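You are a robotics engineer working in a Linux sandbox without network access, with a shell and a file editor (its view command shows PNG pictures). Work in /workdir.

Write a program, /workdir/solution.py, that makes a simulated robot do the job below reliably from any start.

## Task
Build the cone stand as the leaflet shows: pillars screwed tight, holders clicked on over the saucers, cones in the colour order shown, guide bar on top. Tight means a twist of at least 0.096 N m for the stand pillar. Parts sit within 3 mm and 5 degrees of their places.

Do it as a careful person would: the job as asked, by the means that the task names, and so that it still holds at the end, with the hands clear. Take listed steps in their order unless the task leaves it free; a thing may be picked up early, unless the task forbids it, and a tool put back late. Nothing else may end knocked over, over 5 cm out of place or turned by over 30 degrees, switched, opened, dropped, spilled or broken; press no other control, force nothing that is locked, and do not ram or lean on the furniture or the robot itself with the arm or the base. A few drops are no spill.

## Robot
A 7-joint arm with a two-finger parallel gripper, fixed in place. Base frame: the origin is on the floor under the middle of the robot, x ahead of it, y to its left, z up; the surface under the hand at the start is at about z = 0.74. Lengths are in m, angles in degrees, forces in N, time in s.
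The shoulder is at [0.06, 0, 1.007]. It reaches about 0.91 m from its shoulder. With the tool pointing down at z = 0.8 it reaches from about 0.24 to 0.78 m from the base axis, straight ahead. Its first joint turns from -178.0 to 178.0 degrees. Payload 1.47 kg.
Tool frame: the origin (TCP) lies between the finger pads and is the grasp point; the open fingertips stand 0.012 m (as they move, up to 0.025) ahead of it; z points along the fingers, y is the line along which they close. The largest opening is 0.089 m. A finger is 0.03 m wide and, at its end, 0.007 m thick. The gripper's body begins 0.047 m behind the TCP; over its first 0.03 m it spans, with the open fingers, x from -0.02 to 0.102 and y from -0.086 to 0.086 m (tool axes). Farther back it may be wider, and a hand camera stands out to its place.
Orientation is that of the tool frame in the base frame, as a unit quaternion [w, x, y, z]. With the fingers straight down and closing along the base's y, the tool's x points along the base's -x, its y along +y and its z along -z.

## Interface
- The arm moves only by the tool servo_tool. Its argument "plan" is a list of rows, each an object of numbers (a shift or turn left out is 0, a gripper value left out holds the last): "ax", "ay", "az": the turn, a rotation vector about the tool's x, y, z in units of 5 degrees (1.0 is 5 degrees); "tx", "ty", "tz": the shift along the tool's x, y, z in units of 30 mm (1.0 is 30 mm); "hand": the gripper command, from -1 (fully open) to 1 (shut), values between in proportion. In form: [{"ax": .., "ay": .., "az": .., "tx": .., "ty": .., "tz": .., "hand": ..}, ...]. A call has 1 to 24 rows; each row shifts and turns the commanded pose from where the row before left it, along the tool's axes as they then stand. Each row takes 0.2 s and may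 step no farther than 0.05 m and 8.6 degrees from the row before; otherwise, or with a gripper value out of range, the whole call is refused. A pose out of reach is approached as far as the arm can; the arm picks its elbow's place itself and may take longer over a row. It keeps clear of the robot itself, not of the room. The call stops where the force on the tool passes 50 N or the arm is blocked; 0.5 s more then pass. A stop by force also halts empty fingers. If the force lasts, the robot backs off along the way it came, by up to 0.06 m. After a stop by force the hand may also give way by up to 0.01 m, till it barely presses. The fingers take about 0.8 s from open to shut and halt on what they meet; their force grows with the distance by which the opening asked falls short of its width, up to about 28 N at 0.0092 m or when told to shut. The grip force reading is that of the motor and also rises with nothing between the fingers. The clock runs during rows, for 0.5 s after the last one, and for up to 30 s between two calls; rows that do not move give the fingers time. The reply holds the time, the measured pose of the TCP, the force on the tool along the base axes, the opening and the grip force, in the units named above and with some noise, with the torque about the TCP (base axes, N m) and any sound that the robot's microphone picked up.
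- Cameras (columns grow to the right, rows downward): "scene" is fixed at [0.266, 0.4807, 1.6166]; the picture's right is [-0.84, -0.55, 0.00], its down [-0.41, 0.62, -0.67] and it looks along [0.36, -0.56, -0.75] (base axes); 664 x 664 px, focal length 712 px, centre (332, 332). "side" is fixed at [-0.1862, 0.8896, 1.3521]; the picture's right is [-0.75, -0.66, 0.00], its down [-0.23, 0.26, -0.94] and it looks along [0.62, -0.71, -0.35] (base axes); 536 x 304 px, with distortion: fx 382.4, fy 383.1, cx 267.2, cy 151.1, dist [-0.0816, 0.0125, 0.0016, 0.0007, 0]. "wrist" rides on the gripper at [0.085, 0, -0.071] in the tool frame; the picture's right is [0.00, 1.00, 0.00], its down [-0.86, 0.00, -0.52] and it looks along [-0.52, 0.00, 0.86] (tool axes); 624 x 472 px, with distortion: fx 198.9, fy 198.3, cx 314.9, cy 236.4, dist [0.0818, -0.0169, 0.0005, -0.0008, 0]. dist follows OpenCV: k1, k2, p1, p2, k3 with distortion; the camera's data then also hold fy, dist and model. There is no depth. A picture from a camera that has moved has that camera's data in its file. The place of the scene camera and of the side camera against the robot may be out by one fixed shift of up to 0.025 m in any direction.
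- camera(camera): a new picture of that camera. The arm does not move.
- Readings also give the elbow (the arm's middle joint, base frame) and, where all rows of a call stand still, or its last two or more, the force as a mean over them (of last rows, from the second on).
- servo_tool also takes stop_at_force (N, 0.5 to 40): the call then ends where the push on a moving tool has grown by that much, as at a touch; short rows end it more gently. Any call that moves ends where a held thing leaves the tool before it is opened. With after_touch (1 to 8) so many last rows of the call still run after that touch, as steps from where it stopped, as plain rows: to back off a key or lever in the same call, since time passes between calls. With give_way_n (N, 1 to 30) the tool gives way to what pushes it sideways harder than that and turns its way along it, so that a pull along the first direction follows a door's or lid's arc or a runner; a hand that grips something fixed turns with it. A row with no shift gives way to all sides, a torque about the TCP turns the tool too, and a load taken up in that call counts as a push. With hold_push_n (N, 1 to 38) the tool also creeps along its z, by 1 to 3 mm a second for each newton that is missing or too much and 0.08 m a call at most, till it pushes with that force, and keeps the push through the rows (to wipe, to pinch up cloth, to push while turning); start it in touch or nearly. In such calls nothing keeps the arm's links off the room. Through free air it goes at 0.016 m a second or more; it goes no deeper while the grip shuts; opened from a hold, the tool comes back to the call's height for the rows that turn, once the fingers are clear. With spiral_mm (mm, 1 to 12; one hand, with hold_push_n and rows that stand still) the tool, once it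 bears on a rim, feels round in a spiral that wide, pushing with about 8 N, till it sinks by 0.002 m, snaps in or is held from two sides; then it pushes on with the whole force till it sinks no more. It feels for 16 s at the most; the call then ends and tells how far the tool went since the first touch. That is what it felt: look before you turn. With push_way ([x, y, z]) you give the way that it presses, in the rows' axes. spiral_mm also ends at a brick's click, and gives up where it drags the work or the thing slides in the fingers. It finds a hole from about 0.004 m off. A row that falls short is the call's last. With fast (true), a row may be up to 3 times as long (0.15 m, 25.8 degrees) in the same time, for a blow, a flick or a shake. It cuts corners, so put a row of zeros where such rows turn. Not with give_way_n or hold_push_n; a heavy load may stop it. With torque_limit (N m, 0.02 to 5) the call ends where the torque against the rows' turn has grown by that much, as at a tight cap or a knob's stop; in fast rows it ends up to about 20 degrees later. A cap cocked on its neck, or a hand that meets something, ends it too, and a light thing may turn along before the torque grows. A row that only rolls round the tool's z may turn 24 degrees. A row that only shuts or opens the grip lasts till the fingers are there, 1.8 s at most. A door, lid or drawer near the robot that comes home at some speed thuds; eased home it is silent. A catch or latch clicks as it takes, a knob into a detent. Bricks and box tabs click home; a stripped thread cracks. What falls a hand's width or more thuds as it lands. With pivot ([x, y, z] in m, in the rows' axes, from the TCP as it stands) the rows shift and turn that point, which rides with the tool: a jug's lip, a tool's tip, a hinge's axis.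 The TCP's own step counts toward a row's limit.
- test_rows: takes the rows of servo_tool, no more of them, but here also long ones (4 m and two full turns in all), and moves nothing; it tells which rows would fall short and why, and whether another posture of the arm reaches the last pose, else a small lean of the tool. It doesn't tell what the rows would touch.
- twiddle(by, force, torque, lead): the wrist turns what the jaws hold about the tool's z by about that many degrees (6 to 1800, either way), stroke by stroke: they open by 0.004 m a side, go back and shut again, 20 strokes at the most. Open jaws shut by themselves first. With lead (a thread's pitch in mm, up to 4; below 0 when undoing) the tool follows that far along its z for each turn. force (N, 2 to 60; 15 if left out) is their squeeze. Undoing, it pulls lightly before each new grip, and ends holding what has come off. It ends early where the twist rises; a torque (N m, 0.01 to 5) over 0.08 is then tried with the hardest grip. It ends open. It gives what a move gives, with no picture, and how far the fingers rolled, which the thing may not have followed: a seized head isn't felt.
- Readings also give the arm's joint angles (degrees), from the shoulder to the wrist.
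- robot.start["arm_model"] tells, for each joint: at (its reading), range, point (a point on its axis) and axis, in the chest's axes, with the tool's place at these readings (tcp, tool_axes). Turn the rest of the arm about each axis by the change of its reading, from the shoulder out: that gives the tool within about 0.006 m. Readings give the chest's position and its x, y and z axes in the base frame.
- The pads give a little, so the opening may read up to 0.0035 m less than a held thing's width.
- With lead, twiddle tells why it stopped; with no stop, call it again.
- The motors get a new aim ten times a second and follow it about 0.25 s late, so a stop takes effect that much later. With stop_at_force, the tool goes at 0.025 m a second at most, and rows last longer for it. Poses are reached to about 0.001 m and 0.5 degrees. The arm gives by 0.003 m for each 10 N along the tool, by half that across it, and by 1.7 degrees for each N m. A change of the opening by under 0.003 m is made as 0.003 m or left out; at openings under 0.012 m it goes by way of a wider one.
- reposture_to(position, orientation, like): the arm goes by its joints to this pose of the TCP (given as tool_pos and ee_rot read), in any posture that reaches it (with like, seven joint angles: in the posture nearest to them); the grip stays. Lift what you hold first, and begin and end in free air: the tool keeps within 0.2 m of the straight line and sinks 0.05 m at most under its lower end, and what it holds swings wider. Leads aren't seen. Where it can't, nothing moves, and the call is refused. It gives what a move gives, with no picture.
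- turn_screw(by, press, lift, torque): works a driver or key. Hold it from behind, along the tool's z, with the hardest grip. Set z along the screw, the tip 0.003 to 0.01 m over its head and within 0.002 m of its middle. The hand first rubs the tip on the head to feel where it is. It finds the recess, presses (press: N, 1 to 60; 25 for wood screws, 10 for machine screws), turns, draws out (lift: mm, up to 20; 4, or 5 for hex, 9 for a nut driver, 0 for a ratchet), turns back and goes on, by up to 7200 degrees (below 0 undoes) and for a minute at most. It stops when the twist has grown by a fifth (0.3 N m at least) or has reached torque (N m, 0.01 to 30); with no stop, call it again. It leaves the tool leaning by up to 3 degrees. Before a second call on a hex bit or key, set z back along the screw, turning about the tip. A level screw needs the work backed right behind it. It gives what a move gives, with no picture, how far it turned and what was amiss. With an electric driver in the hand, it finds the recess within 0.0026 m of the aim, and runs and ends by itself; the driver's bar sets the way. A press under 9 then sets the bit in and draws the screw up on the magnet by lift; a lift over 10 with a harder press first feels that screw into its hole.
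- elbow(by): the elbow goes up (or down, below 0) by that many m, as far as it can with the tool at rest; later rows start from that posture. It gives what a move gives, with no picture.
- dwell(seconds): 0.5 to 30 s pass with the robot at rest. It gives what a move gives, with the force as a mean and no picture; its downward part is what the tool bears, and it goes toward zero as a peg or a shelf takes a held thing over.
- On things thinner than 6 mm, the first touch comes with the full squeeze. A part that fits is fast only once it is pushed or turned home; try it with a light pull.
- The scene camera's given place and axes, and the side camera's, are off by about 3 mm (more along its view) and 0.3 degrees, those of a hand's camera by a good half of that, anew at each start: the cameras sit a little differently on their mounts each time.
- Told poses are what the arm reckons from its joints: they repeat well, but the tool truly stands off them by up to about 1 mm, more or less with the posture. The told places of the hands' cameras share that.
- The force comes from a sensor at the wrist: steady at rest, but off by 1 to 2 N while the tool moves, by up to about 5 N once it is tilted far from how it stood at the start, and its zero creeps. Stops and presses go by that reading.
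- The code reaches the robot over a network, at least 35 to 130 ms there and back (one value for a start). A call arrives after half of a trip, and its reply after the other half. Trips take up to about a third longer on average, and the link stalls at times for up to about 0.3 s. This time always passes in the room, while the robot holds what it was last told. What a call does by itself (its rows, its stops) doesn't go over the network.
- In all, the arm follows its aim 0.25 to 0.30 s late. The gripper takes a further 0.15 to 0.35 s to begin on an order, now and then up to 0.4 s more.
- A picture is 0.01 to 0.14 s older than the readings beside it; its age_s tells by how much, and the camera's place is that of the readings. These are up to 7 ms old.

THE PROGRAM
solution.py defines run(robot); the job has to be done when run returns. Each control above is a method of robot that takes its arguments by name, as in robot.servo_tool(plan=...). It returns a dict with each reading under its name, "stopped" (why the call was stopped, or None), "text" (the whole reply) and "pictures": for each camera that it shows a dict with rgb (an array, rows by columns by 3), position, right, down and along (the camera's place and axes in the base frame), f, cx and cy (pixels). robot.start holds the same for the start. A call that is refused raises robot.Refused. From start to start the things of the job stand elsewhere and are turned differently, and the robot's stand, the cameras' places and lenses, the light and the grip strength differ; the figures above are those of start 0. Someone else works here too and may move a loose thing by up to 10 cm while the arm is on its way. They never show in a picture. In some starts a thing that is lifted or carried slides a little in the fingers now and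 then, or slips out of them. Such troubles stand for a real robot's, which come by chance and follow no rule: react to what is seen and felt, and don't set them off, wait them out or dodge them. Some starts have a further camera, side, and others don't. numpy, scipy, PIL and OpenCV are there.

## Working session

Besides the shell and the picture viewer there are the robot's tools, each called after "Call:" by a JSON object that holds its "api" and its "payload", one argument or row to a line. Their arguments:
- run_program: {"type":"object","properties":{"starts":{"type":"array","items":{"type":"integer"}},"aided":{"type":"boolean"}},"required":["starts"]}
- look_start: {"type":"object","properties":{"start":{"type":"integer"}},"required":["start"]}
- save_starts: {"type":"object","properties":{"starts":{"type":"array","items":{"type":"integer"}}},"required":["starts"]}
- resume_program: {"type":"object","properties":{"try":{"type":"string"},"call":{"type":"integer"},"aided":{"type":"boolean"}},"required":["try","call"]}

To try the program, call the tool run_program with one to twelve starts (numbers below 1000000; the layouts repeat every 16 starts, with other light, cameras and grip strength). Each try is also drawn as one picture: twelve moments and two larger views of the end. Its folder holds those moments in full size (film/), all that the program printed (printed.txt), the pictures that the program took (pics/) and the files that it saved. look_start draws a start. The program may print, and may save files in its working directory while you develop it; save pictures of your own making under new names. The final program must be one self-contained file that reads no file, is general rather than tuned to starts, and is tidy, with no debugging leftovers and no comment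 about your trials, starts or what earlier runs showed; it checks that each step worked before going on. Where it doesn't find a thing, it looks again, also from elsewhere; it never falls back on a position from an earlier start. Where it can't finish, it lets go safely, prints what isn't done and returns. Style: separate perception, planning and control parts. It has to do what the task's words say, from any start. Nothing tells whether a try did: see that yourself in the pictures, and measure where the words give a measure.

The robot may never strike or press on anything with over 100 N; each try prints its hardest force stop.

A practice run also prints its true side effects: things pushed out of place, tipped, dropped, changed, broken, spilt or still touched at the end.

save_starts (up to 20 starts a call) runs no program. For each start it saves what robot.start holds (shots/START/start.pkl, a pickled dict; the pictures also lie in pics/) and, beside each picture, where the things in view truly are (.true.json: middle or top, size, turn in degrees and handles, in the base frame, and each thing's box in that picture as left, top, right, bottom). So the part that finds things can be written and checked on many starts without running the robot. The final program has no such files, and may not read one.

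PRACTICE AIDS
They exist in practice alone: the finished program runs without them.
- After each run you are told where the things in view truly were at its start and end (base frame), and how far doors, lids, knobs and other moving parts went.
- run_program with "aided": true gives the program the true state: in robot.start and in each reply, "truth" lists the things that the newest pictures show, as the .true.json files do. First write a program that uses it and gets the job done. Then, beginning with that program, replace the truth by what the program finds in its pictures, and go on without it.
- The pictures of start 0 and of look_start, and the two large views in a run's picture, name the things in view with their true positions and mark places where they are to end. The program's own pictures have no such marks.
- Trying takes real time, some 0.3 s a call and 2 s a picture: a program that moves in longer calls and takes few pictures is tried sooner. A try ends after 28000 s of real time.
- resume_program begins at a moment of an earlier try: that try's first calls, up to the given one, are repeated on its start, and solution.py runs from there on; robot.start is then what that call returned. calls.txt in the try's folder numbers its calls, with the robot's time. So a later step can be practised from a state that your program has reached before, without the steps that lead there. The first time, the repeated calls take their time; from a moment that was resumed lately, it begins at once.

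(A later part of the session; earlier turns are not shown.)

```bash
cd /workdir && cat src/f_control.py src/g_job.py
```

```text
# ======================================================================================
# Control
# ======================================================================================

ROW_KEYS = ("tx", "ty", "tz", "ax", "ay", "az")
ROW_UNITS = np.r_[[0.030] * 3, np.radians([5.0] * 3)]
MOST_ROWS = 24
MOST_TWIST = 30.0
MOST_PULL = 5.0  # newtons; a harder pull would lift the base
PRESS_FORCES = (15.0, 22.0, 28.0, 33.0, 38.0, 38.0)
LAST_SHOVE = 0.004  # of the arm's give, for some 12 N more


class Trouble(Exception):
    """A step did not go as planned."""


class Moved(Trouble):
    """A thing is no longer where it was seen."""


class Caught(Trouble):
    """The held part cannot be lifted."""


def stepwise(start, poses, stride):
    """The poses, with more put in between so that no row is longer than stride or turns too far."""
    steps = []
    for goal in poses:
        angle = np.degrees(np.linalg.norm(rotation_between(start, goal)))
        count = int(np.ceil(max(distance(start, goal) / stride, angle / 8.0, 1e-6)))
        steps += [blend(start, goal, (k + 1) / count) for k in range(count)]
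        start = goal
    return steps


def row_between(a, b):
    step = np.r_[apply(inverse(a), b[:3, 3]), rotation_between(a, b)] / ROW_UNITS
    return dict(zip(ROW_KEYS, map(float, step)))


class Arm:
    """Moves the tool and the fingers, and takes the wrist camera's pictures."""

    def __init__(self, robot):
        self.robot = robot
        self.note(robot.start)
        self.camera = Camera(robot.start["pictures"]["wrist"], self.tool)

    def note(self, reply):
        w, x, y, z = reply["ee_rot"]
        self.tool = pose(reply["tool_pos"], Rotation.from_quat((x, y, z, w)).as_matrix())
        self.opening, self.joints = reply["width"], reply["joint angles"]
        self.text = reply.get("text", "")
        self.stopped = reply.get("stopped") or ("out of reach" if "out of reach" in self.text else None)
        return self.stopped

    def servo(self, rows, **options):
        return self.note(self.robot.servo_tool(plan=rows, **options))

    def view(self):
        picture = self.robot.camera(camera="wrist")["pictures"]["wrist"]
        return View(self.camera, picture, self.tool[:3, 3], self.opening)

    def is_twisted(self):
        """Whether the upper arm has drifted round its own axis, as it does when it stands upright."""
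        return abs(self.joints[2]) > MOST_TWIST

    def reposture(self, tool):
        """Goes to a pose in free air with the elbow up."""
        x, y, z, w = map(float, Rotation.from_matrix(tool[:3, :3]).as_quat())
        like = [float(bearing(tool[:3, 3] - SHOULDER)), -10, 0, 110, 0, 50, 0]
        self.note(self.robot.reposture_to(position=tool[:3, 3].tolist(), orientation=[w, x, y, z],
                                          like=like))

    def follow(self, poses, stride=0.04, **options):
        """Moves through the poses; returns why it was stopped, or None."""
        steps = stepwise(self.tool, poses, stride)
        for first in range(0, len(steps), MOST_ROWS - 2):
            chunk = stepwise(self.tool, steps[first:first + MOST_ROWS - 2], 0.045)[:MOST_ROWS]
            if self.servo(list(map(row_between, [self.tool] + chunk, chunk)), **options):
                break
        return self.stopped

    def move(self, poses, stride=0.04):
        if self.follow(poses, stride):
            raise Trouble("a move was stopped: " + self.stopped)

    def align(self, goal):
        """Moves to a pose nearby and corrects what is left over."""
        for _ in range(3):
            miss = np.linalg.norm(((self.tool - goal)[:3, 3] * (1, 1, 0.3)))
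            if miss < 0.0006 and np.abs(rotation_between(self.tool, goal)).max() < np.radians(0.35):
                break
            self.move([goal], 0.015)

    def lower(self, goal, force=4.0):
        """Goes gently to a pose, but no farther than a touch; returns the height still left."""
        self.follow([goal], 0.003, stop_at_force=force)
        return self.tool[2, 3] - goal[2, 3]

    def peck(self, goal):
        """Comes down towards a pose afresh from a little higher; returns the height still left."""
        self.lift(0.007)
        self.align(shift(z=self.tool[2, 3] - goal[2, 3]) @ goal)
        return self.lower(goal)

    def rise(self, height):
        """Goes straight up by that much, or as far as the arm reaches."""
        self.move([lifted(self.tool, self.tool[2, 3] + height)], 0.012)

    def lift(self, height):
        """Like rise, with a part in the hand; comes back down if something holds the part back."""
        start = self.tool
        if self.follow([lifted(start, start[2, 3] + height)], 0.004, stop_at_force=MOST_PULL):
            if "force" not in self.stopped:
                raise Trouble("a move was stopped: " + self.stopped)
            self.lower(start)
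            raise Caught("the part is held back")

    def open_to(self, opening):
        self.servo([{"hand": float(np.clip(1 - 2 * opening / OPEN, -1, 1))}])

    def shut(self):
        self.open_to(0.0)

    def push(self, force, rows):
        """Pushes straight down with a steady force, giving way to the sides."""
        down = [float(value) for value in -self.tool[2, :3]]
        self.servo([{}] * rows, hold_push_n=force, push_way=down, give_way_n=1.0)

    def press(self):
        """Pushes down ever harder till something snaps in, then eases off; True if it snapped."""
        for force in PRESS_FORCES:
            self.push(force, 12)
            if "snap" in self.text:
                break
        else:
            self.follow([shift(z=-LAST_SHOVE) @ self.tool], 0.0005)
        snapped = "snap" in self.text
        self.push(1.0, 8)
        return snapped

    def is_set_to_roll(self):
        """Whether the tool points straight down, with room in the last joint to either side."""
        return angle_between(self.tool[:3, 2], -UP) < 1.5 and abs(self.joints[6]) < 60

    def screw(self, angle, torque):
        """Turns the thing between the jaws, up to a torque; returns how far, and if it is tight."""
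        self.note(self.robot.twiddle(by=angle, force=15, torque=torque,
                                     lead=THREAD_PITCH * float(np.sign(angle))))
        rolled = re.search(r"fingers rolled: (-?[\d.]+)", self.text)
        return abs(float(rolled[1])) if rolled else 0.0, "rose to the torque" in self.text
# ======================================================================================
# The job
# ======================================================================================

SURVEY = [(0.40, azimuth, 1.02, 25) for azimuth in (-35, 0, 35)]  # radius, azimuth, height, lean
SURVEY += [(0.66, azimuth, 1.0, 18) for azimuth in (35, 0, -35)]
TIGHT_TORQUE = 0.13
LEAST_TURN = 720.0  # a pillar that stops sooner has jammed on its thread
LEAD_INS = {"pillar": 0.005, "holder": 0.030}  # how far over their seats they stand till fastened
PECKS = lathe((0, 0), sides=1) + lathe((0.0016, 0), (0.0032, 0), sides=6) + [
    apply(turn("z", 30), offset) for offset in lathe((0.0028, 0), sides=6)]  # round a pin, to find it
MOST_TROUBLES, MOST_MOVES = 20, 90


def survey_pose(radius, azimuth, height, lean, aside=0):
    return around_shoulder(radius, azimuth + aside, height) @ pointing(0, lean)


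def free_pose(tool):
    """A pose high over the table, on the side where the tool is."""
    return survey_pose(0.42, np.clip(bearing(tool[:3, 3] - SHOULDER), -35, 35), 1.06, 0)


def is_at(part, place):
    return distance(part.pose, place) < 0.003 and part.tilt < 6


class Builder:
    def __init__(self, robot):
        self.arm, self.scene = Arm(robot), Scene()
        self.planner = Planner(self.scene)
        self.asides = itertools.cycle((0, 10, -10))
        self.colours = None
        self.move = None  # the one under way
        self.stale = False  # whether the table has to be looked over again
        self.unfastened = None  # a part that stands on the base, yet to be screwed or pressed home
        self.turned = 0.0  # how far that part has been screwed

    # ----- looking and travelling -----

    def has_lost_grip(self):
        return self.scene.held and self.arm.opening < self.move.grip.width - 0.008

    def check_grip(self):
        if self.has_lost_grip():
            raise Trouble(f"the {self.scene.held.kind.name} has slipped")

    def look(self):
        self.check_grip()
        view = self.arm.view()
        if self.scene.held:
            self.scene.track_held(view)
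            view.leave_out(self.scene.held)
        return view

    def watch(self):
        """A new view, which must agree with what is known of the loose parts."""
        view = self.look()
        if part := self.scene.moved_part(view):
            raise Moved(f"the {part.kind.name} has left its place")
        return view

    def watch_base(self, earlier=()):
        view = self.watch()
        if not self.scene.track_base([*earlier, view]):
            raise Moved("the base is not where it was")
        return view

    def travel(self, goal):
        legs = self.planner.route(self.arm.tool, goal, self.arm.opening)
        if legs is None:
            raise Trouble("there is no clear way for the hand")
        self.arm.move([tool for leg in legs for tool in leg + leg[-1:]])

    def untwist(self):
        """Brings the arm back to its plain posture, high over the table."""
        if self.arm.is_twisted():
            free = shift(z=0.08 if self.scene.held else 0.0) @ free_pose(self.arm.tool)
            try:
                self.travel(free)
            except Trouble:
                self.arm.follow([lifted(self.arm.tool, free[2, 3])], 0.02)
            self.arm.reposture(free)

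    def survey(self):
        """Views of the whole table, from other places than the last time."""
        views, aside = [], next(self.asides)
        for place in SURVEY[:3 if self.scene.held else 6]:
            self.travel(survey_pose(*place, aside))
            views.append(self.look())
        return views

    def base_views(self):
        views = []
        for heading in (-90, 0, 90):
            place = shift(*self.scene.one("base").middle[:2], 1.0)
            self.travel(place @ pointing(heading, 10) @ shift(-0.02))
            views.append(self.look())
        return views

    def explore(self):
        """Finds all things, calibrates the camera on them and reads the leaflet."""
        scene, views = self.scene, []
        self.arm.reposture(free_pose(self.arm.tool))
        for _ in range(3):
            views = views[-9:] + self.survey()
            scene.take_stock(views)
            base, leaflet = scene.one("base"), scene.one("leaflet")
            if base and leaflet:
                views += self.base_views()
                scene.calibrate(views)
                scene.take_stock(views)
                self.colours = read_colour_order(leaflet, views) or self.colours
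            if self.colours and not scene.missing():
                break
        if not self.colours:
            raise Trouble("the base was not found, or the leaflet could not be read")

    # ----- handling one part -----

    def close_in(self, move):
        """Brings the open hand over a part, looking at it twice; returns the pose to grasp it in."""
        part, arm = move.part, self.arm
        self.untwist()
        arm.open_to(move.opening)
        views, tool = [], move.pick
        for height in (0.11, 0.04):
            hover = lifted(tool, tool[2, 3] + height)
            if views:
                arm.move([hover], 0.015)
            else:
                self.travel(hover)
            views.append(self.watch())
            if not self.scene.refine(part, views):
                raise Moved(f"the {part.kind.name} is not where it was")
            part.pose = spun_like(part, move.pick @ move.grip.in_tool)
            tool = part.pose @ inverse(move.grip.in_tool)
        return tool, views

    def pick(self, move, seats):
        """Takes a part, unless a close look shows it the other way round, or already on a seat."""
        part, arm = move.part, self.arm
        tool, views = self.close_in(move)
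        if self.scene.tell_ends(part, views):
            return
        for name, seat in seats:
            seated = self.scene.one("base").pose @ seat
            if name == part.kind.name and name not in LEAD_INS and is_at(part, seated):
                part.seat = seat
                return
        arm.align(shift(z=arm.tool[2, 3] - tool[2, 3]) @ tool)
        self.planner.setbacks.append(tool)
        if arm.lower(tool) > 0.003:
            raise Trouble(f"the hand met something on its way to the {part.kind.name}")
        arm.shut()
        if abs(arm.opening - move.grip.width) > 0.005:
            arm.open_to(max(move.opening, arm.opening + 0.01))
            raise Trouble(f"the fingers did not get the {part.kind.name}")
        self.planner.setbacks.pop()
        self.move, move.origin = move, part.pose
        self.scene.grasp(part, arm.tool)
        arm.lift(0.04)
        self.look()

    def release(self, play):
        self.check_grip()
        self.arm.open_to(self.arm.opening + play)
        self.scene.release(self.arm.tool)

    def bring_over(self, move, height):
        """Carries the held part to just over that height above its goal; returns the goal."""
        arm, views = self.arm, []
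        for stage in range(3):
            goal = self.planner.goal_of(move, arm.tool if stage else None)
            if goal is None:
                raise Trouble(f"there is no room to put the {move.part.kind.name} down as it is held")
            tool = goal @ inverse(self.scene.in_tool)
            hover = lifted(tool, tool[2, 3] + height + (0.008 if stage else 0.035))
            if stage == 0 or angle_between(hover[:3, 0], arm.tool[:3, 0]) > 12:
                self.travel(hover)
            elif stage == 1 and (left := arm.lower(hover)) > 0.002:
                self.scene.note_sag(arm.tool, left + 0.008)
                arm.lift(0.008)
            else:
                arm.align(hover)
            if stage < 2:
                views.append(self.watch() if move.goals else self.watch_base(views))
        return goal

    def set_down(self, move):
        part, goal = move.part, self.bring_over(move, 0.0)
        if self.arm.lower(shift(z=-0.008) @ goal @ inverse(self.scene.in_tool), 3.0) > 0.016:
            raise Moved(f"the {part.kind.name} met something on its way down")
        self.release(0.018)
        part.pose, part.slack = goal, FLAT
        self.arm.rise(0.06)
        self.stale = move.failures > 0 or min(abs(part.tilt - tilt) for tilt in part.kind.level_tilts) > 3

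    def thread_on(self, tool, entry, lead_in):
        """Lowers the held part along its pin, whose tip meets it at entry over the tool's goal."""
        goal, on_pin = shift(z=-0.003) @ tool, 0.003 + (entry + lead_in) / 2
        left = self.arm.lower(goal)
        for count, offset in enumerate(PECKS):
            self.check_grip()
            if left < lead_in + 0.008 or (left < on_pin and count >= 2):
                break
            left = self.arm.peck(pose(offset) @ goal)
        return left < on_pin

    def find_stud(self, tool):
        """Pecks about with the held pillar till it sinks deeper than where it met the stud's top."""
        goal = shift(z=-0.003) @ tool
        top = self.arm.peck(goal @ shift(y=0.004))
        for offset in PECKS:
            self.check_grip()
            sunk = top - self.arm.peck(pose(offset) @ goal)
            if abs(sunk) > 0.003:  # if it is higher, it has slid; if much deeper, it is beside the stud
                return 0 < sunk < 0.0075
            top -= min(sunk, 0)
        return False

    def mount(self, move):
        part, base, name = move.part, self.scene.one("base"), family(move.part.kind)
        entry, lead_in = ENTRY_HEIGHTS[name] - move.seat[2, 3], LEAD_INS.get(name, 0.0)
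        goal = self.bring_over(move, entry)
        tool = goal @ inverse(self.scene.in_tool)
        if not (self.find_stud(tool) if name == "pillar" else self.thread_on(tool, entry, lead_in)):
            raise Trouble(f"the {part.kind.name} did not go on")
        self.release(0.022 if name == "pillar" else 0.012)
        if not part.kind.round:
            move.seat = inverse(base.pose) @ goal
        if lead_in:
            self.note_unfastened(move)
        else:
            self.arm.rise(0.07)
            if not self.scene.confirm_seated(part, move.seat, self.watch_base()):
                raise Trouble(f"the {part.kind.name} is not seen on its seat")
            part.seat = move.seat
            self.scene.follow_base()

    def note_unfastened(self, move):
        move.part.seat = move.seat @ shift(z=LEAD_INS[move.part.kind.name])
        self.unfastened, self.turned = move.part, 0.0
        self.scene.follow_base()

    def fasten(self, part):
        home = self.screw_tight(part) if part.kind.name == "pillar" else self.click_home(part)
        part.seat, self.unfastened = self.move.seat if home else None, None
        self.scene.follow_base()
        if not home:
            raise Trouble(f"the {part.kind.name} could not be fastened")
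        self.arm.rise(0.07)
        self.watch_base()

    def screw_tight(self, pillar):
        """Turns a pillar down by its head till the torque rises; False if it never does."""
        arm = self.arm
        if distance(arm.tool, self.planner.screwing_pose(pillar)) > 0.005 or not arm.is_set_to_roll():
            arm.rise(0.07)
            arm.open_to(0.04)
            self.travel(shift(z=0.06) @ self.planner.screwing_pose(pillar))
            self.watch_base()
            tool = self.planner.screwing_pose(pillar)
            arm.align(shift(z=arm.tool[2, 3] - tool[2, 3]) @ tool)
            if arm.lower(tool) > 0.003:
                raise Trouble("the hand met something on its way to the pillar")
        for _ in range(5):
            angle, tight = arm.screw(1800, TIGHT_TORQUE)
            self.turned += angle
            if tight and self.turned > LEAST_TURN:
                return True
            if tight:
                arm.screw(-self.turned - 120, 2 * TIGHT_TORQUE)
                self.turned = 0.0
        return False

    def click_home(self, holder):
        """Presses a holder down with the shut fingertips; False if it is not on its spindle."""
        arm, base = self.arm, self.scene.one("base")
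        arm.rise(0.04)
        arm.shut()
        tool = self.planner.press_pose(base.pose @ self.move.seat, holder)
        if tool is None:
            raise Trouble("there is no room to press the holder")
        self.travel(shift(z=0.045) @ tool)
        arm.align(shift(z=0.04) @ tool)
        arm.lower(shift(z=-0.002) @ tool)
        if arm.tool[2, 3] > tool[2, 3] + 0.003:
            snapped = arm.press()
            if arm.tool[2, 3] > tool[2, 3] + 0.003:
                raise Trouble("the holder does not go home")
            if snapped:
                return True
        arm.rise(0.07)
        return self.scene.confirm_seated(holder, self.move.seat, self.look())

    # ----- when things go wrong -----

    def let_go(self):
        """Opens the hand; what it may still hold is first lowered onto whatever lies under it."""
        arm, holding = self.arm, self.arm.opening > 0.002
        if holding:
            arm.lower(shift(z=TABLE + 0.02 - arm.tool[2, 3]) @ arm.tool, 2.0)
        arm.open_to(arm.opening + 0.025)
        self.scene.release(arm.tool)
        if holding:
            arm.rise(0.06)

    def leave_caught(self):
        """Lets go of a part that cannot be lifted; if it has taken hold on a pin, it stays there."""
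        part, base = self.scene.held, self.scene.one("base")
        self.release(0.02)
        for name, seat in self.open_steps()[0]:
            if name in LEAD_INS and np.linalg.norm((part.pose - base.pose @ seat)[:2, 3]) < 0.01:
                self.move.seat = seat
                self.note_unfastened(self.move)

    def recover(self, trouble):
        """Gets the hand clear; looks the table over again, unless a held part only needs a new try."""
        arm, scene, move = self.arm, self.scene, self.move
        if isinstance(trouble, Caught):
            self.leave_caught()
        if scene.held and not self.has_lost_grip():
            arm.lift(0.05)
        else:
            arm.follow([lifted(arm.tool, arm.tool[2, 3] + 0.05)], 0.012)
        if self.has_lost_grip():
            self.let_go()
        self.untwist()
        if self.stale or isinstance(trouble, Moved) or not scene.held:
            self.look_over()
        if scene.held:
            move.failures += 1
            move.goals = self.planner.goals_after_failure(move)

    def look_over(self):
        """Finds the loose things anew; a part that fell may also have landed on its pin."""
        self.stale, base = True, self.scene.one("base")
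        hints = [Thing(KINDS[name], base.pose @ seat @ shift(z=LEAD_INS.get(name, 0.0)))
                 for name, seat in self.open_steps()[0]]
        views = self.survey()
        self.scene.take_stock(views, hints)
        if self.scene.missing() and not self.scene.held:
            self.scene.take_stock(views + self.survey() + self.base_views(), hints)
        self.stale = False

    def give_up(self):
        """Puts down what the hand holds, and takes the hand clear."""
        arm = self.arm
        if self.scene.held:
            try:
                self.move.goals = self.planner.flat_goals(self.scene.held)
                self.set_down(self.move)
            except Trouble:
                self.let_go()
        arm.follow([lifted(arm.tool, max(arm.tool[2, 3], 1.0))], 0.012)

    # ----- the steps -----

    def steps(self):
        """The leaflet's steps, each a list of (kind of part, its seat in the frame of the base)."""
        steps = [[("pillar", at) for at in STUDS], [("saucer", at) for at in SPINDLES],
                 [("holder", at) for at in SPINDLES],
                 [(colour + " cone", at) for colour, at in zip(self.colours, SPINDLES)],
                 [("bar", SPINDLES[1])]]
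        return [[(name, shift(*at, SEAT_HEIGHTS[family(KINDS[name])])) for name, at in step]
                for step in steps]

    def open_steps(self):
        """The steps that are not done yet, with the seats that are still empty."""
        steps = [[(name, seat) for name, seat in step
                  if not any(distance(part.seat, seat) < 0.001 for part in self.scene.mounted(name))]
                 for step in self.steps()]
        return [step for step in steps if step]

    def advance(self, seats):
        """Makes the easiest move towards filling one of the seats."""
        if not (self.scene.held or self.unfastened):
            first = {name: seat for name, seat in seats[::-1]}
            moves = [self.planner.plan(part, seat) for name, seat in first.items()
                     for part in self.scene.loose(name)]
            if not any(moves):
                raise Trouble("no part for the next step is found within reach")
            self.pick(min(filter(None, moves), key=lambda move: move.cost), seats)
        if self.scene.held:
            (self.set_down if self.move.goals else self.mount)(self.move)
        if self.unfastened:
            self.fasten(self.unfastened)

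    def build(self):
        self.explore()
        troubles, trouble = 0, None
        for _ in range(MOST_MOVES):
            if not self.open_steps():
                self.arm.follow([lifted(self.arm.tool, self.arm.tool[2, 3] + 0.08)], 0.02)
                return
            try:
                if trouble:
                    self.recover(trouble)
                elif self.stale:
                    self.look_over()
                else:
                    self.advance(self.open_steps()[0])
                trouble = None
            except Trouble as new_trouble:
                troubles, trouble = troubles + 1, new_trouble
                if troubles > MOST_TROUBLES:
                    raise
        raise Trouble("it takes too many moves")

    def undone(self):
        if not self.colours:
            return ["all parts"]
        return [name for step in self.open_steps() for name, _ in step]


def run(robot):
    builder = Builder(robot)
    try:
        builder.build()
    except (Trouble, robot.Refused) as reason:
        builder.give_up()
        print(f"Stopped: {reason}. Not mounted: {', '.join(builder.undone()) or 'nothing'}.")
    else:
        print("The cone stand is built.")
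```

```bash
cd /workdir && head -c 29000 src/d_perception.py
```

```text
# ======================================================================================
# Perception
# ======================================================================================

# Mean and spread of (greenness, log red/blue, log brightness), each less that of the table.
PALETTE = {
    "table": ((0.0, 0.0, 0.0), (0.018, 0.09, 0.35)),
    "wood": ((-0.037, 0.50, 0.25), (0.022, 0.12, 0.35)),
    "white": ((-0.085, 0.14, 0.65), (0.02, 0.08, 0.22)),
    "grey": ((-0.097, 0.02, 0.0), (0.02, 0.07, 0.25)),
    "black": ((-0.105, 0.09, -0.9), (0.03, 0.11, 0.25)),
    "cloth": ((-0.11, -0.29, 0.0), (0.025, 0.08, 0.45)),
    "teal": ((0.23, -0.62, -0.3), (0.07, 0.16, 0.4)),
    "red": ((-0.23, 1.15, -0.1), (0.06, 0.22, 0.4)),
    "yellow": ((0.29, 1.3, 0.1), (0.09, 0.22, 0.4))}
CONTRASTS = np.float32([[-1.5, 3.0, -1.5], [1.2, 0.0, -1.2], [1 / 3, 1 / 3, 1 / 3]])
FLAT = (0.0003, 0.1)  # slack of a thing that rests on a level surface
COARSE = (0.006, 0.004, 0.003, 0.002, 0.001, 0.001)  # how far edges are sought, round by round
FINE = (0.002, 0.0015, 0.001, 0.001)
HOLLOW_CONTRAST = 0.25
CELL = 0.004
GRID_X, GRID_Y = np.arange(0.2, 1.0, CELL), np.arange(-0.72, 0.72, CELL)


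def log_colours(rgb):
    red, green, blue = cv2.split(np.log(cv2.GaussianBlur(np.float32(rgb), (0, 0), 0.7) + 4))
    return cv2.merge([green - (red + blue) / 2, red - blue, (red + green + blue) / 3])


def sample(image, pixels):
    """Bilinear values of an image at an array of (column, row) places."""
    shape = pixels.shape[:-1]
    flat = np.float32(pixels).reshape(-1, 2)
    padded = np.zeros((-(-max(len(flat), 1) // 512) * 512, 2), np.float32)
    padded[:len(flat)] = flat
    values = cv2.remap(image, padded.reshape(-1, 512, 2), None, cv2.INTER_LINEAR,
                       borderMode=cv2.BORDER_REPLICATE)
    return values.reshape(len(padded), -1)[:len(flat)].reshape(shape + image.shape[2:])


class Camera:
    """The wrist camera: its lens, the error of its mount and its colour cast."""

    def __init__(self, picture, tool):
        self.size = picture["rgb"].shape[1::-1]
        self.focal = np.array([picture["f"], picture.get("fy", picture["f"])])
        self.centre = np.array([picture["cx"], picture["cy"]]) - 0.5  # of pixel middles
        self.distortion = np.array(picture.get("dist", np.zeros(5)), float)
        self.mount = inverse(tool) @ self.told_pose(picture)
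        self.error = np.eye(4)
        self.table_colour = None
        matrix = np.array([[self.focal[0], 0, self.centre[0]], [0, self.focal[1], self.centre[1]],
                           [0, 0, 1]])
        pixels = np.float64(np.dstack(np.meshgrid(*map(np.arange, self.size))))
        flat = cv2.undistortPoints(pixels.reshape(-1, 1, 2), matrix, self.distortion)
        self.rays = unit(np.dstack([flat.reshape(pixels.shape), np.ones(pixels.shape[:2])]))
        self.masks = {}

    @staticmethod
    def told_pose(picture):
        return pose(picture["position"], np.transpose([picture[k] for k in ("right", "down", "along")]))

    def project(self, points):
        """Pixels of points in the camera's frame, and whether they fall in the picture."""
        depth = np.maximum(points[..., 2], 1e-4)
        x, y = np.clip(points[..., 0] / depth, -9, 9), np.clip(points[..., 1] / depth, -9, 9)
        k1, k2, p1, p2, k3 = self.distortion
        r2 = x * x + y * y
        radial = 1 + r2 * (k1 + r2 * (k2 + r2 * k3))
        pixels = np.stack([x * radial + 2 * p1 * x * y + p2 * (r2 + 2 * x * x),
                           y * radial + 2 * p2 * x * y + p1 * (r2 + 2 * y * y)], axis=-1)
        pixels = pixels * self.focal + self.centre
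        inside = np.all((pixels > 3) & (pixels < np.array(self.size) - 4), axis=-1)
        return pixels, inside & (r2 < 3.5) & (points[..., 2] > 0.02)

    def free_of_hand(self, opening):
        """1 where the hand does not block the picture."""
        key = round(opening / 0.002)
        if key not in self.masks:
            spheres = hand_spheres(key * 0.002)[:-len(CAMERA_BODY)]
            centres = apply(inverse(self.mount @ self.error), spheres[:, :3])
            ranges = np.linalg.norm(centres, axis=1)
            limits = np.sqrt(1 - np.minimum((spheres[:, 3] + 0.003) / ranges, 1) ** 2)
            free = np.all(self.rays[1::4, 1::4] @ unit(centres).T < limits, axis=-1)
            self.masks[key] = cv2.resize(np.float32(free), self.size)
        return self.masks[key]

    def balance(self, colours, free):
        """The table's colour in this picture; the table is the widest greenish area."""
        pixels = cv2.blur(colours, (5, 5))[::4, ::4][free[::4, ::4] > 0.5]
        if self.table_colour is None:
            counts, *edges = np.histogram2d(*pixels[:, :2].T, (60, 60), ((-0.1, 0.3), (-0.6, 0.6)))
            counts = ndimage.gaussian_filter(counts, 1.5)
            rivals = np.argwhere((counts == ndimage.maximum_filter(counts, 7))
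                                 & (counts > 0.25 * counts.max()))
            peak = max(rivals, key=lambda cell: cell[0] - 0.3 * cell[1])
            self.table_colour = np.array([edges[0][peak[0]], edges[1][peak[1]], 0.0])
            chroma_follows = True
        else:
            chroma_follows = False
        table = pixels[np.all(np.abs(pixels - self.table_colour)[:, :2] < (0.025, 0.1), axis=1)]
        if len(table) > 300:
            first = 0 if chroma_follows else 2
            self.table_colour[first:] = np.median(table, axis=0)[first:]
        return np.float32(self.table_colour)


class View:
    """One wrist picture, with each pixel's likelihood of each colour of the palette."""

    def __init__(self, camera, picture, tcp, opening):
        self.camera, self.rgb, self.opening = camera, picture["rgb"], opening
        self.tool = pose(tcp, camera.told_pose(picture)[:3, :3] @ camera.mount[:3, :3].T)
        self.free = camera.free_of_hand(opening)
        colours = log_colours(self.rgb)
        colours -= camera.balance(colours, self.free)
        self.contrast = cv2.transform(cv2.GaussianBlur(np.float32(self.rgb), (0, 0), 0.6), CONTRASTS)
        smooth = cv2.GaussianBlur(colours, (0, 0), 0.8)
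        odds = {}
        for name, (mean, spread) in PALETTE.items():
            misfit = cv2.transform(np.square((smooth - np.float32(mean)) / np.float32(spread)),
                                   np.ones((1, 3), np.float32))
            odds[name] = 1 / np.square(np.square(1 + misfit / 6))
        total = sum(odds.values()) + np.float32(0.002)
        self.likely = {name: value / total for name, value in odds.items()}
        self.likely["plain"] = 1 - sum(self.likely[name] for name in CONE_COLOURS + ("cloth", "black"))
        self.likely["pale"] = self.likely["white"] + self.likely["grey"]
        self.cues = {}

    @property
    def pose(self):
        return self.tool @ self.camera.mount @ self.camera.error

    def project(self, points):
        """Pixels of points in the base frame, and whether the hand leaves them in sight."""
        pixels, inside = self.camera.project(apply(inverse(self.pose), points))
        return pixels, inside & (sample(self.free, pixels) > 0.5)

    def covered_by(self, things):
        """1 on the pixels that the things cover, and just round them."""
        mask = np.zeros_like(self.free)
        for thing in things:
            for solid in thing.kind.solids:
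                points = np.vstack([solid.corners, solid.edge_points])
                pixels, inside = self.camera.project(apply(inverse(self.pose) @ thing.pose, points))
                if inside.any():
                    hull = cv2.convexHull(np.int32(pixels[inside].round()))
                    cv2.fillConvexPoly(mask, hull, 1.0)
                    cv2.polylines(mask, [hull], True, 1.0, 9 if thing.seat is None else 3)
        return mask

    def leave_out(self, thing):
        self.free = self.free * (1 - self.covered_by([thing]))

    def evidence(self, cue):
        """Per pixel: above 0 if it shows the cue, below 0 if it shows bare ground instead."""
        if cue not in self.cues and cue == "upright edges":
            self.cues[cue] = self.between_upright_edges()
        elif cue not in self.cues:
            ground = sum(self.likely[name] for name in ("table", "wood") if name != cue)
            self.cues[cue] = self.likely[cue] - 1.5 * ground
        return self.cues[cue]

    def between_upright_edges(self):
        """Evidence for a shiny post, which has no colour of its own: edges on both sides."""
        rays, project = self.camera.rays, self.camera.project
        pixels = project(rays)[0]
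        way = np.float32(unit(project(rays + 0.01 * self.pose[2, :3])[0] - pixels))
        side = way[..., ::-1] * np.float32((1, -1))
        streaks = sum(sample(self.contrast, pixels + k * way) for k in range(-6, 7, 2)) / 7
        across, along = (np.linalg.norm(sample(image, pixels + step) - sample(image, pixels - step), axis=-1)
                         for image, step in ((streaks, side), (cv2.blur(self.contrast, (3, 3)), way)))
        edges = np.clip((across - 1.5 * along) / (streaks[..., 2] + 8) / 0.05 - 0.4, 0, 1)
        left, right = (np.max([sample(edges, pixels + sign * k * side) for k in range(0, 15, 2)], axis=0)
                       for sign in (-1, 1))
        return 1.5 * np.minimum(left, right) * (self.likely["plain"] - self.likely["white"]) - 0.3


class Slices:
    """Evidence of several views, merged on level grids over the table."""

    def __init__(self, views):
        self.views, self.lookups, self.maps = views, {}, {}
        self.cells = np.dstack(np.meshgrid(GRID_X, GRID_Y, [0.0], indexing="ij"))

    def at(self, cue, height):
        if height not in self.lookups:
            projected = [view.project(self.cells + UP * (TABLE + height)) for view in self.views]
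            self.lookups[height] = [(np.float32(pixels), seen) for pixels, seen in projected]
        if (cue, height) not in self.maps:
            lookups = self.lookups[height]
            total = sum(sample(view.evidence(cue), pixels) * seen
                        for view, (pixels, seen) in zip(self.views, lookups))
            count = sum(np.float32(seen) for _, seen in lookups)
            self.maps[cue, height] = total / np.maximum(count, min(2, len(self.views)))
        return self.maps[cue, height]


@functools.lru_cache(maxsize=None)
def template(name, rest_index, yaw, height):
    """A kind's cross-section as a filter: its mean inside, less half the mean of a band round it."""
    kind = KINDS[name]
    frame = turn("z", yaw) @ kind.rests[rest_index].frame
    reach = int((np.abs(apply(frame, kind.solids[0].corners)[:, :2]).max() + 0.016) / CELL)
    steps = np.arange(-reach, reach + 1) * CELL
    cells = np.dstack(np.meshgrid(steps, steps, [height], indexing="ij"))
    inside = np.uint8(kind.solids[0].gap(apply(inverse(frame), cells)) < 0.0015)
    band = cv2.dilate(inside, cv2.getStructuringElement(cv2.MORPH_ELLIPSE, (7, 7))) - inside
    return np.float32(inside / max(inside.sum(), 1) - 0.5 * band / max(band.sum(), 1))


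def search(kind, slices, limit):
    """The likeliest places of a kind, as (rest, pose on the table)."""
    found = []
    for index, rest in enumerate(kind.rests):
        scores = np.array([
            np.mean([cv2.filter2D(np.maximum(slices.at(rest.cue or kind.colour, height), -0.5), -1,
                                  template(kind.name, index, yaw, height),
                                  borderType=cv2.BORDER_CONSTANT) for height in rest.slices], axis=0)
            for yaw in rest.yaws])
        best = scores.max(axis=0)
        peaks = np.argwhere((best == ndimage.maximum_filter(best, 9)) & (best > 0.2))
        for i, j in sorted(peaks, key=lambda cell: -best[tuple(cell)])[:limit]:
            place = shift(GRID_X[i], GRID_Y[j], TABLE) @ turn("z", rest.yaws[scores[:, i, j].argmax()])
            found.append((rest, place))
    return found


def room_under(points, things):
    """For each set of points, the least gap to the table and to the things."""
    gaps = [thing.gap(points) for thing in things
            if np.linalg.norm(points - thing.middle, axis=-1).min() < thing.kind.radius + 0.02]
    return np.min(gaps + [points[..., 2] - TABLE], axis=0).min(axis=-1)


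def tumble(kind, place, evidence, known):
    """The resting pose near a place in which a part's body best fills the evidence, at any tilt."""
    body, random = kind.solids[0], np.random.default_rng(0)
    some = random.permutation(len(body.edge_points))[:40]
    rim, outward = body.edge_points[some] - kind.middle, unit(sum(body.edge_faces))[some]
    probes = np.vstack([rim - 0.003 * outward, rim + 0.006 * outward])
    weights, sizes = np.repeat([1.0, -0.6], len(rim)), np.ptp(body.corners, axis=0)
    levers = np.maximum(np.roll(sizes, 1), np.roll(sizes, 2))
    turns = Rotation.random(1000, random).as_matrix()
    places = place + 0.005 * random.normal(size=(len(turns), 3))
    for spread in np.geomspace(1.0, 0.1, 10):
        points = places[:, None] + probes @ turns.transpose(0, 2, 1)
        gaps = room_under(points[:, :len(rim)], known) - 0.003
        costs = np.maximum(-1500 * gaps, 200 * gaps) - evidence(points) @ weights
        best = np.repeat(np.argsort(costs)[:20], 15)
        steps, swings = spread * random.normal(size=(2, len(best), 3))
        steps[::15] = swings[::15] = 0
        places = places[best] + np.einsum("nij,nj->ni", turns[best], steps * (0.004 + sizes / 8))
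        turns = turns[best] @ Rotation.from_rotvec(swings * 0.015 / levers).as_matrix()
    return Thing(kind, pose(places[0], turns[0]) @ pose(-kind.middle), slack=(0.002, 6.0))


def search_fallen(kind, views, known, limit):
    """The likeliest ways in which a part lies that may have come to rest on other things."""
    cue = kind.rests[-1].cue or kind.colour
    alike = ("white", "grey", "plain") if cue == "pale" else (cue,)
    rivals = [thing for thing in known if thing.kind.colour in alike or thing.kind.name == "leaflet"]
    images = [view.evidence(cue).clip(-0.5) * (1 - view.covered_by(rivals)) for view in views]

    def evidence(points):
        looks = [view.project(points) for view in views]
        total = sum(sample(image, pixels) * seen for image, (pixels, seen) in zip(images, looks))
        return total / np.maximum(sum(np.float32(seen) for _, seen in looks), 2)

    heights = TABLE + np.array([0.008, 0.02, 0.035, 0.055, 0.08, 0.12])
    cells = np.stack(np.meshgrid(GRID_X[::2], GRID_Y[::2], heights, indexing="ij"), axis=-1)
    volume = evidence(cells).clip(0) * (room_under(cells[..., None, :], known) < 0.04)
    blobs = ndimage.gaussian_filter(volume, (1, 1, 0)) - ndimage.gaussian_filter(volume, (5, 5, 0))
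    peaks = np.argwhere((blobs == ndimage.maximum_filter(blobs, (7, 7, 11))) & (blobs > 0.15))
    parts = [tumble(kind, cells[peak], evidence, known)
             for peak in sorted(map(tuple, peaks), key=lambda cell: -blobs[cell])[:limit]]
    return [end for part in parts for end in (part, turned_over(part))
            if part.middle[0] > GRID_X[0] + 0.02 and (kind.colour != "black" or end.tilt <= 90)
            and room_under(apply(part.pose, kind.solids[0].edge_points), known) < 0.025]


def outline(thing, view, others, with_rings=True):
    """The visible edge points of a thing, in pieces of (colour, points, ways, outward, on rim)."""
    eye = apply(inverse(thing.pose), view.pose[:3, 3])
    sight = unit(thing.middle - view.pose[:3, 3])
    nearby = [other for other in others if other is not thing and np.linalg.norm(
        np.cross(other.middle - thing.middle, sight)) < other.kind.radius + thing.kind.radius]
    blockers = [(inverse(other.pose) @ thing.pose, solid) for other in nearby for solid in other.kind.solids]

    def unhidden(points, keep, blockers):
        keep = np.flatnonzero(keep)
        keep = keep[view.project(apply(thing.pose, points[keep]))[1]]
        for frame, blocker in blockers:
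            starts = apply(frame, points[keep] + 0.004 * unit(eye - points[keep]))
            keep = keep[~blocker.hides(starts, apply(frame, eye), 0.001)]
        return keep

    pieces = []
    for solid in thing.kind.solids:
        if solid.colour is not None:
            points, faces = solid.edge_points, solid.edge_faces
            first, second = (np.sum(normals * unit(eye - points), axis=1) for normals in faces)
            rim = (first > 0) != (second > 0)
            own = [(np.eye(4), other) for other in thing.kind.solids if other is not solid]
            keep = unhidden(points, rim | (solid.edge_sharp & (first > 0.1) & (second > 0.1)), blockers + own)
            pieces.append((solid.colour, points[keep], solid.edge_ways[keep], (faces[0] + faces[1])[keep],
                           rim[keep]))
    for ring in thing.kind.rings if with_rings else ():
        towards = eye - ring.points
        keep = unhidden(ring.points, (unit(towards)[:, 2] > 0.35) & (np.linalg.norm(towards, axis=1) < 0.27),
                        blockers)
        pieces.append(("plain", ring.points[keep], ring.ways[keep], ring.outward[keep], keep < 0))
    return [piece for piece in pieces if len(piece[1])]


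def measure_edges(thing, view, pieces, reach):
    """Seeks each outline point's edge across the outline, about as far off as reach.

    Returns rows of: the miss in pixels, its weight, whether it is a rim point, and its
    derivatives by a small move of the thing (6) and of the camera (6).
    """
    frame = inverse(view.pose) @ thing.pose
    project, rows = view.camera.project, []
    for colour, points, ways, outward, rim in pieces:
        seen = apply(frame, points)
        pixels = project(seen)[0]
        slopes = np.stack([(project(seen + 1e-5 * axis)[0] - pixels) / 1e-5 for axis in np.eye(3)], -1)
        across = unit(np.einsum("nij,nj->ni", slopes, ways @ frame[:3, :3].T))[:, ::-1] * (1, -1)
        gain = np.einsum("ni,nij->nj", across, slopes)
        sign = np.where(np.sum(gain * (outward @ frame[:3, :3].T), axis=1) < 0, -1, 1)[:, None]
        across, gain = across * sign, gain * sign
        spread = np.clip(reach * np.linalg.norm(gain, axis=1), 1.2, 14)[:, None]
        span = int(2 * spread.max()) + 4
        steps = np.arange(-span, span + 0.1, 0.5)
        line = pixels[:, None] + steps[:, None] * across[:, None]
        sideways = across[:, None, ::-1] * (1, -1)
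        profile = sum(sample(view.contrast, line + k * sideways) for k in (-1.5, 0, 1.5)) / 3
        strength = np.linalg.norm(profile[:, 5:-3] - profile[:, 3:-5], axis=-1)
        strength /= profile[..., 2].mean(axis=1, keepdims=True) + 8
        steps, trust = steps[4:-4], np.ones_like(strength)
        own = sample(view.likely[colour], line)
        inner = np.maximum(own, np.roll(own, 4, axis=1)) if colour in CONE_COLOURS else own
        border = inner[:, :-8] - (0 if colour == "plain" else own[:, 8:])
        if colour == "grey":  # its shaded faces look black
            own = own + sample(view.likely["black"], line)
            border = np.maximum(border, own[:, :-8] - own[:, 8:])
        if colour == "black":  # it mirrors the colours round it, but stays darker than they are
            border = np.maximum(border, np.log((profile[:, 8:, 2] + 8) / (profile[:, :-8, 2] + 8)) - 0.2)
        trust[rim] = 0.15 + 0.85 * np.clip(border, 0, 1)[rim]
        peak = np.pad((strength[:, 1:-1] >= strength[:, :-2]) & (strength[:, 1:-1] > strength[:, 2:]),
                      ((0, 0), (1, 1)))
        merit = peak * trust * strength / (strength + 0.08) * (sample(view.free, line)[:, 4:-4] > 0.3)
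        best = np.clip((merit * np.exp(-0.5 * (steps / spread) ** 2)).argmax(axis=1), 1, len(steps) - 2)
        each = np.arange(len(best))
        before, top, after = (strength[each, best + k] for k in (-1, 0, 1))
        miss = steps[best] + np.clip(0.25 * (after - before) / (2 * top - before - after + 1e-9), -1, 1)
        own_gain = gain @ frame[:3, :3]
        weight = merit[each, best] / (1 + (miss / spread[:, 0] / 0.6) ** 2) * np.where(rim, 1, 0.5)
        underside = unit(outward) @ thing.pose[2, :3] < -0.6  # blurred by its own shadow
        rows.append(np.column_stack([
            miss, weight * np.where(underside, 0.4, 1), rim * np.where(underside, 0.4, 1),
            own_gain, np.cross(points - thing.kind.middle, own_gain), -gain, -np.cross(seen, gain)]))
    return np.vstack(rows) if rows else np.zeros((0, 15))


def stiffness(frame, places, angles, axes=np.eye(4)):
    """A prior on a pose, in its own axes, from its spreads along and about the given axes."""
    spreads = np.r_[places, np.radians(angles)]
    change = np.kron(np.eye(2), axes[:3, :3].T @ frame[:3, :3])
    return change.T @ np.diag(spreads ** -2) @ change


def resting_stiffness(thing, place=0.008, yaw=20.0):
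    height, tilt = thing.slack
    return stiffness(thing.pose, (place, place, height), (tilt, tilt, yaw))


def by_sides(facing):
    """How far each of some directions in a plane belongs to each of eight sides."""
    return np.maximum(facing @ np.transpose(lathe((1, 0), sides=8))[:2], 0) ** 4


def confirmed_share(rows, frame):
    """The share of a rim that meets edges, on the side where that is least."""
    rows = rows[rows[:, 2] > 0]
    overall = rows[:, 1].sum() / (rows[:, 2].sum() + 10)
    sides = by_sides(unit(rows[:, 3:6] @ frame[:2, :3].T))
    weakest = ((rows[:, 1] @ sides + 3 * overall) / (rows[:, 2] @ sides + 3)).min()
    return np.sqrt(overall * weakest)


def normal_equations(rows):
    """Least squares for one view's rows, allowing that blur swells or shrinks the whole rim."""
    weights = rows[:, 1] / (1 + len(rows) / 60)
    columns = np.c_[rows[:, 3:], rows[:, 0], rows[:, 2] > 0]
    sums = columns.T @ (columns * weights[:, None])
    sums -= np.outer(sums[-1], sums[-1]) / (sums[-1, -1] + 1.5)
    return sums[:12, :12], sums[:12, 12]


def fit(priors, views, others, reaches=COARSE, calibrate=False):
    """Moves things so that their outlines meet the edges in the views.

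    priors maps each thing to the stiffness with which it is tied to its present pose.
    With calibrate, the error of the camera's mount is fitted along with them.
    """
    things, camera = list(priors), views[0].camera
    size = 6 * len(things) + 6
    moved = np.zeros(size)
    moved[-6:] = *camera.error[:3, 3], *rotation_between(np.eye(4), camera.error)
    ties = np.zeros((size, size))
    for k, thing in enumerate(things):
        ties[6 * k:6 * k + 6, 6 * k:6 * k + 6] = priors[thing]
    ties[-6:, -6:] = stiffness(np.eye(4), [0.003] * 3, [0.2] * 3)
    free = slice(0, size if calibrate else size - 6)
    for step_count, reach in enumerate(reaches):
        if step_count % 2 == 0:
            outlines = {thing: [outline(thing, view, others, reach <= 0.003) for view in views]
                        for thing in things}
        normal, pull = ties.copy(), -ties @ moved
        for k, thing in enumerate(things):
            per_view = [measure_edges(thing, view, pieces, reach)
                        for view, pieces in zip(views, outlines[thing])]
            index = np.r_[6 * k:6 * k + 6, size - 6:size]
            for rows in per_view:
                more_normal, more_pull = normal_equations(rows)
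                normal[np.ix_(index, index)] += more_normal
                pull[index] += more_pull
            rows = np.vstack(per_view)
            thing.match = confirmed_share(rows, thing.pose)
            thing.support = rows[:, 1].sum() / (len(rows) + 10)
        step = np.zeros(size)
        step[free] = np.linalg.solve(normal[free, free], pull[free])
        moved += step
        for k, thing in enumerate(things):
            middle = pose(thing.kind.middle)
            thing.pose = nudged(thing.pose @ middle, step[6 * k:6 * k + 6]) @ inverse(middle)
        camera.error = nudged(camera.error, step[-6:])


def best_fit(thing, trials, views, others, is_possible=lambda copy: True):
    """Fits copies of a thing from trials of (pose, prior, reaches); the first is favoured."""
    others = [other for other in others if other is not thing]
    copies = [Thing(thing.kind, frame, slack=thing.slack) for frame, _, _ in trials]
    for copy, (_, prior, reaches) in zip(copies, trials):
        fit({copy: prior}, views, others, reaches)
    return max(copies, key=lambda copy: copy.support * (1.2 if copy is copies[0] else is_possible(copy)))


def in_sight(thing, view):
    return view.project(apply(thing.pose, thing.kind.solids[0].edge_points))[1].mean()


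def bare_rim(thing, view, others):
    """How much of a thing's rim has bare ground just inside it: overall, and on the worst side."""
    pieces = [piece for piece in outline(thing, view, others, False) if piece[0] == thing.kind.colour]
    if not pieces or thing.kind.colour == "plain":
        return 0.0, 0.0
    _, points, _, outward, rim = pieces[0]
    inner, outer = (view.project(apply(thing.pose, points + depth * unit(outward)))[0]
                    for depth in (-0.005, 0.008))
    bare = sample(view.likely["table"] + view.likely["wood"], inner)
    if thing.kind.colour == "white":  # white outside of the rim is as wrong
        bare = np.maximum(bare, sample(view.likely["white"], outer))
    sides = by_sides(unit(outer - inner)) * rim[:, None]
    return bare @ rim / (rim.sum() + 3), (bare @ sides / (sides.sum(axis=0) + 2)).max()


def is_shown(thing, view, others):
    """Whether a view from near by shows the thing at its pose."""
    rows = measure_edges(thing, view, outline(thing, view, others), FINE[-1])
    match = confirmed_share(rows, thing.pose)
    if thing.kind.colour in CONE_COLOURS + ("plain",):  # their rims take on the ground's colour
        return match > (0.15 if thing.kind.colour == "plain" else 0.12)
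    return match > (0.15 if thing.kind.plate else 0.085) and bare_rim(thing, view, others)[1] < 0.5


def wall_contrast(saucer, view):
    """How unevenly a saucer's upper side is shaded from its middle outwards: its hollow shows a wall."""
    top = 0.0 if saucer.attitude == "upturned" else 0.012
    rings = np.array([lathe((radius, top), sides=24) for radius in np.arange(0.015, 0.0261, 0.001)])
    pixels, seen = view.project(apply(saucer.pose, rings))
    shades = np.log(sample(view.contrast[..., 2], pixels) + 4)
    spans = np.ptp(shades, axis=0)[seen.all(axis=0)]
    return np.percentile(spans, 70) if len(spans) > 6 else None


def pin_support(pillar, views, others):
    """How well the views bear out a pillar's pin at the end where its pose has it."""
    pieces = [[piece for piece in outline(pillar, view, others) if piece[1][:, 2].min() > 0.16]
              for view in views]
    rows = np.vstack([measure_edges(pillar, view, some, FINE[1]) for view, some in zip(views, pieces)])
    return rows[:, 1].sum() / (len(rows) + 5)


def turned_over(part):
    """A part like this one, with its body in the same place but its ends swapped."""
    height = part.kind.solids[0].corners[:, 2].max()
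    return Thing(part.kind, part.pose @ shift(z=height) @ turn("x", 180), slack=part.slack)


def best_views(thing, views, count=4):
    """The views that show the thing from nearest by."""
    seeing = [view for view in views if in_sight(thing, view) > 0.3]
    return sorted(seeing, key=lambda view: np.linalg.norm(view.pose[:3, 3] - thing.middle))[:count]


def clashes(thing, others):
    """Whether the thing would take up the same room as one of the others."""
    middle = thing.kind.solids[0].corners.mean(axis=0)
    core = apply(thing.pose, np.vstack([middle, (thing.kind.solids[0].corners + middle) / 2]))
    return any(other.kind.solids[0].gap(apply(inverse(other.pose), core)).min() < -0.002
               for other in others if other.kind.colour != "wood" or thing.kind.colour == "wood")


def level_under(point, things):
    """The height of the table, a board or the base under a point."""
    spot = np.array([point[0], point[1], TABLE + 0.004])
    plates = [thing.kind.solids[0] for thing in things if thing.kind.plate and thing.gap(spot) < 0]
    return TABLE + max((plate.corners[:, 2].max() for plate in plates), default=0.0)


def laid_flat(thing, level):
    """The pose nearest to the thing's in which it rests on a level surface."""
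    swing = min((tilt - thing.tilt for tilt in thing.kind.level_tilts), key=abs)
    hinge = unit(np.cross(UP, thing.pose[:3, 2])) * np.radians(swing)
    frame = pose(thing.middle, cv2.Rodrigues(hinge)[0] @ thing.pose[:3, :3]) @ pose(-thing.kind.middle)
    return shift(z=level - apply(frame, thing.kind.corners)[:, 2].min()) @ frame


def propped_poses(saucer, things):
    """The poses nearest to a saucer's in which it leans on the edge of a board or of the base."""
    radius, foot = saucer.kind.corners[:, 0].max(), saucer.pose[:3, 3]
    for plate in (thing for thing in things if thing.kind.plate):
        solid = plate.kind.solids[0]
        gaps = solid.normals @ apply(inverse(plate.pose), foot) + solid.offsets
        side = np.argmax(gaps -
```

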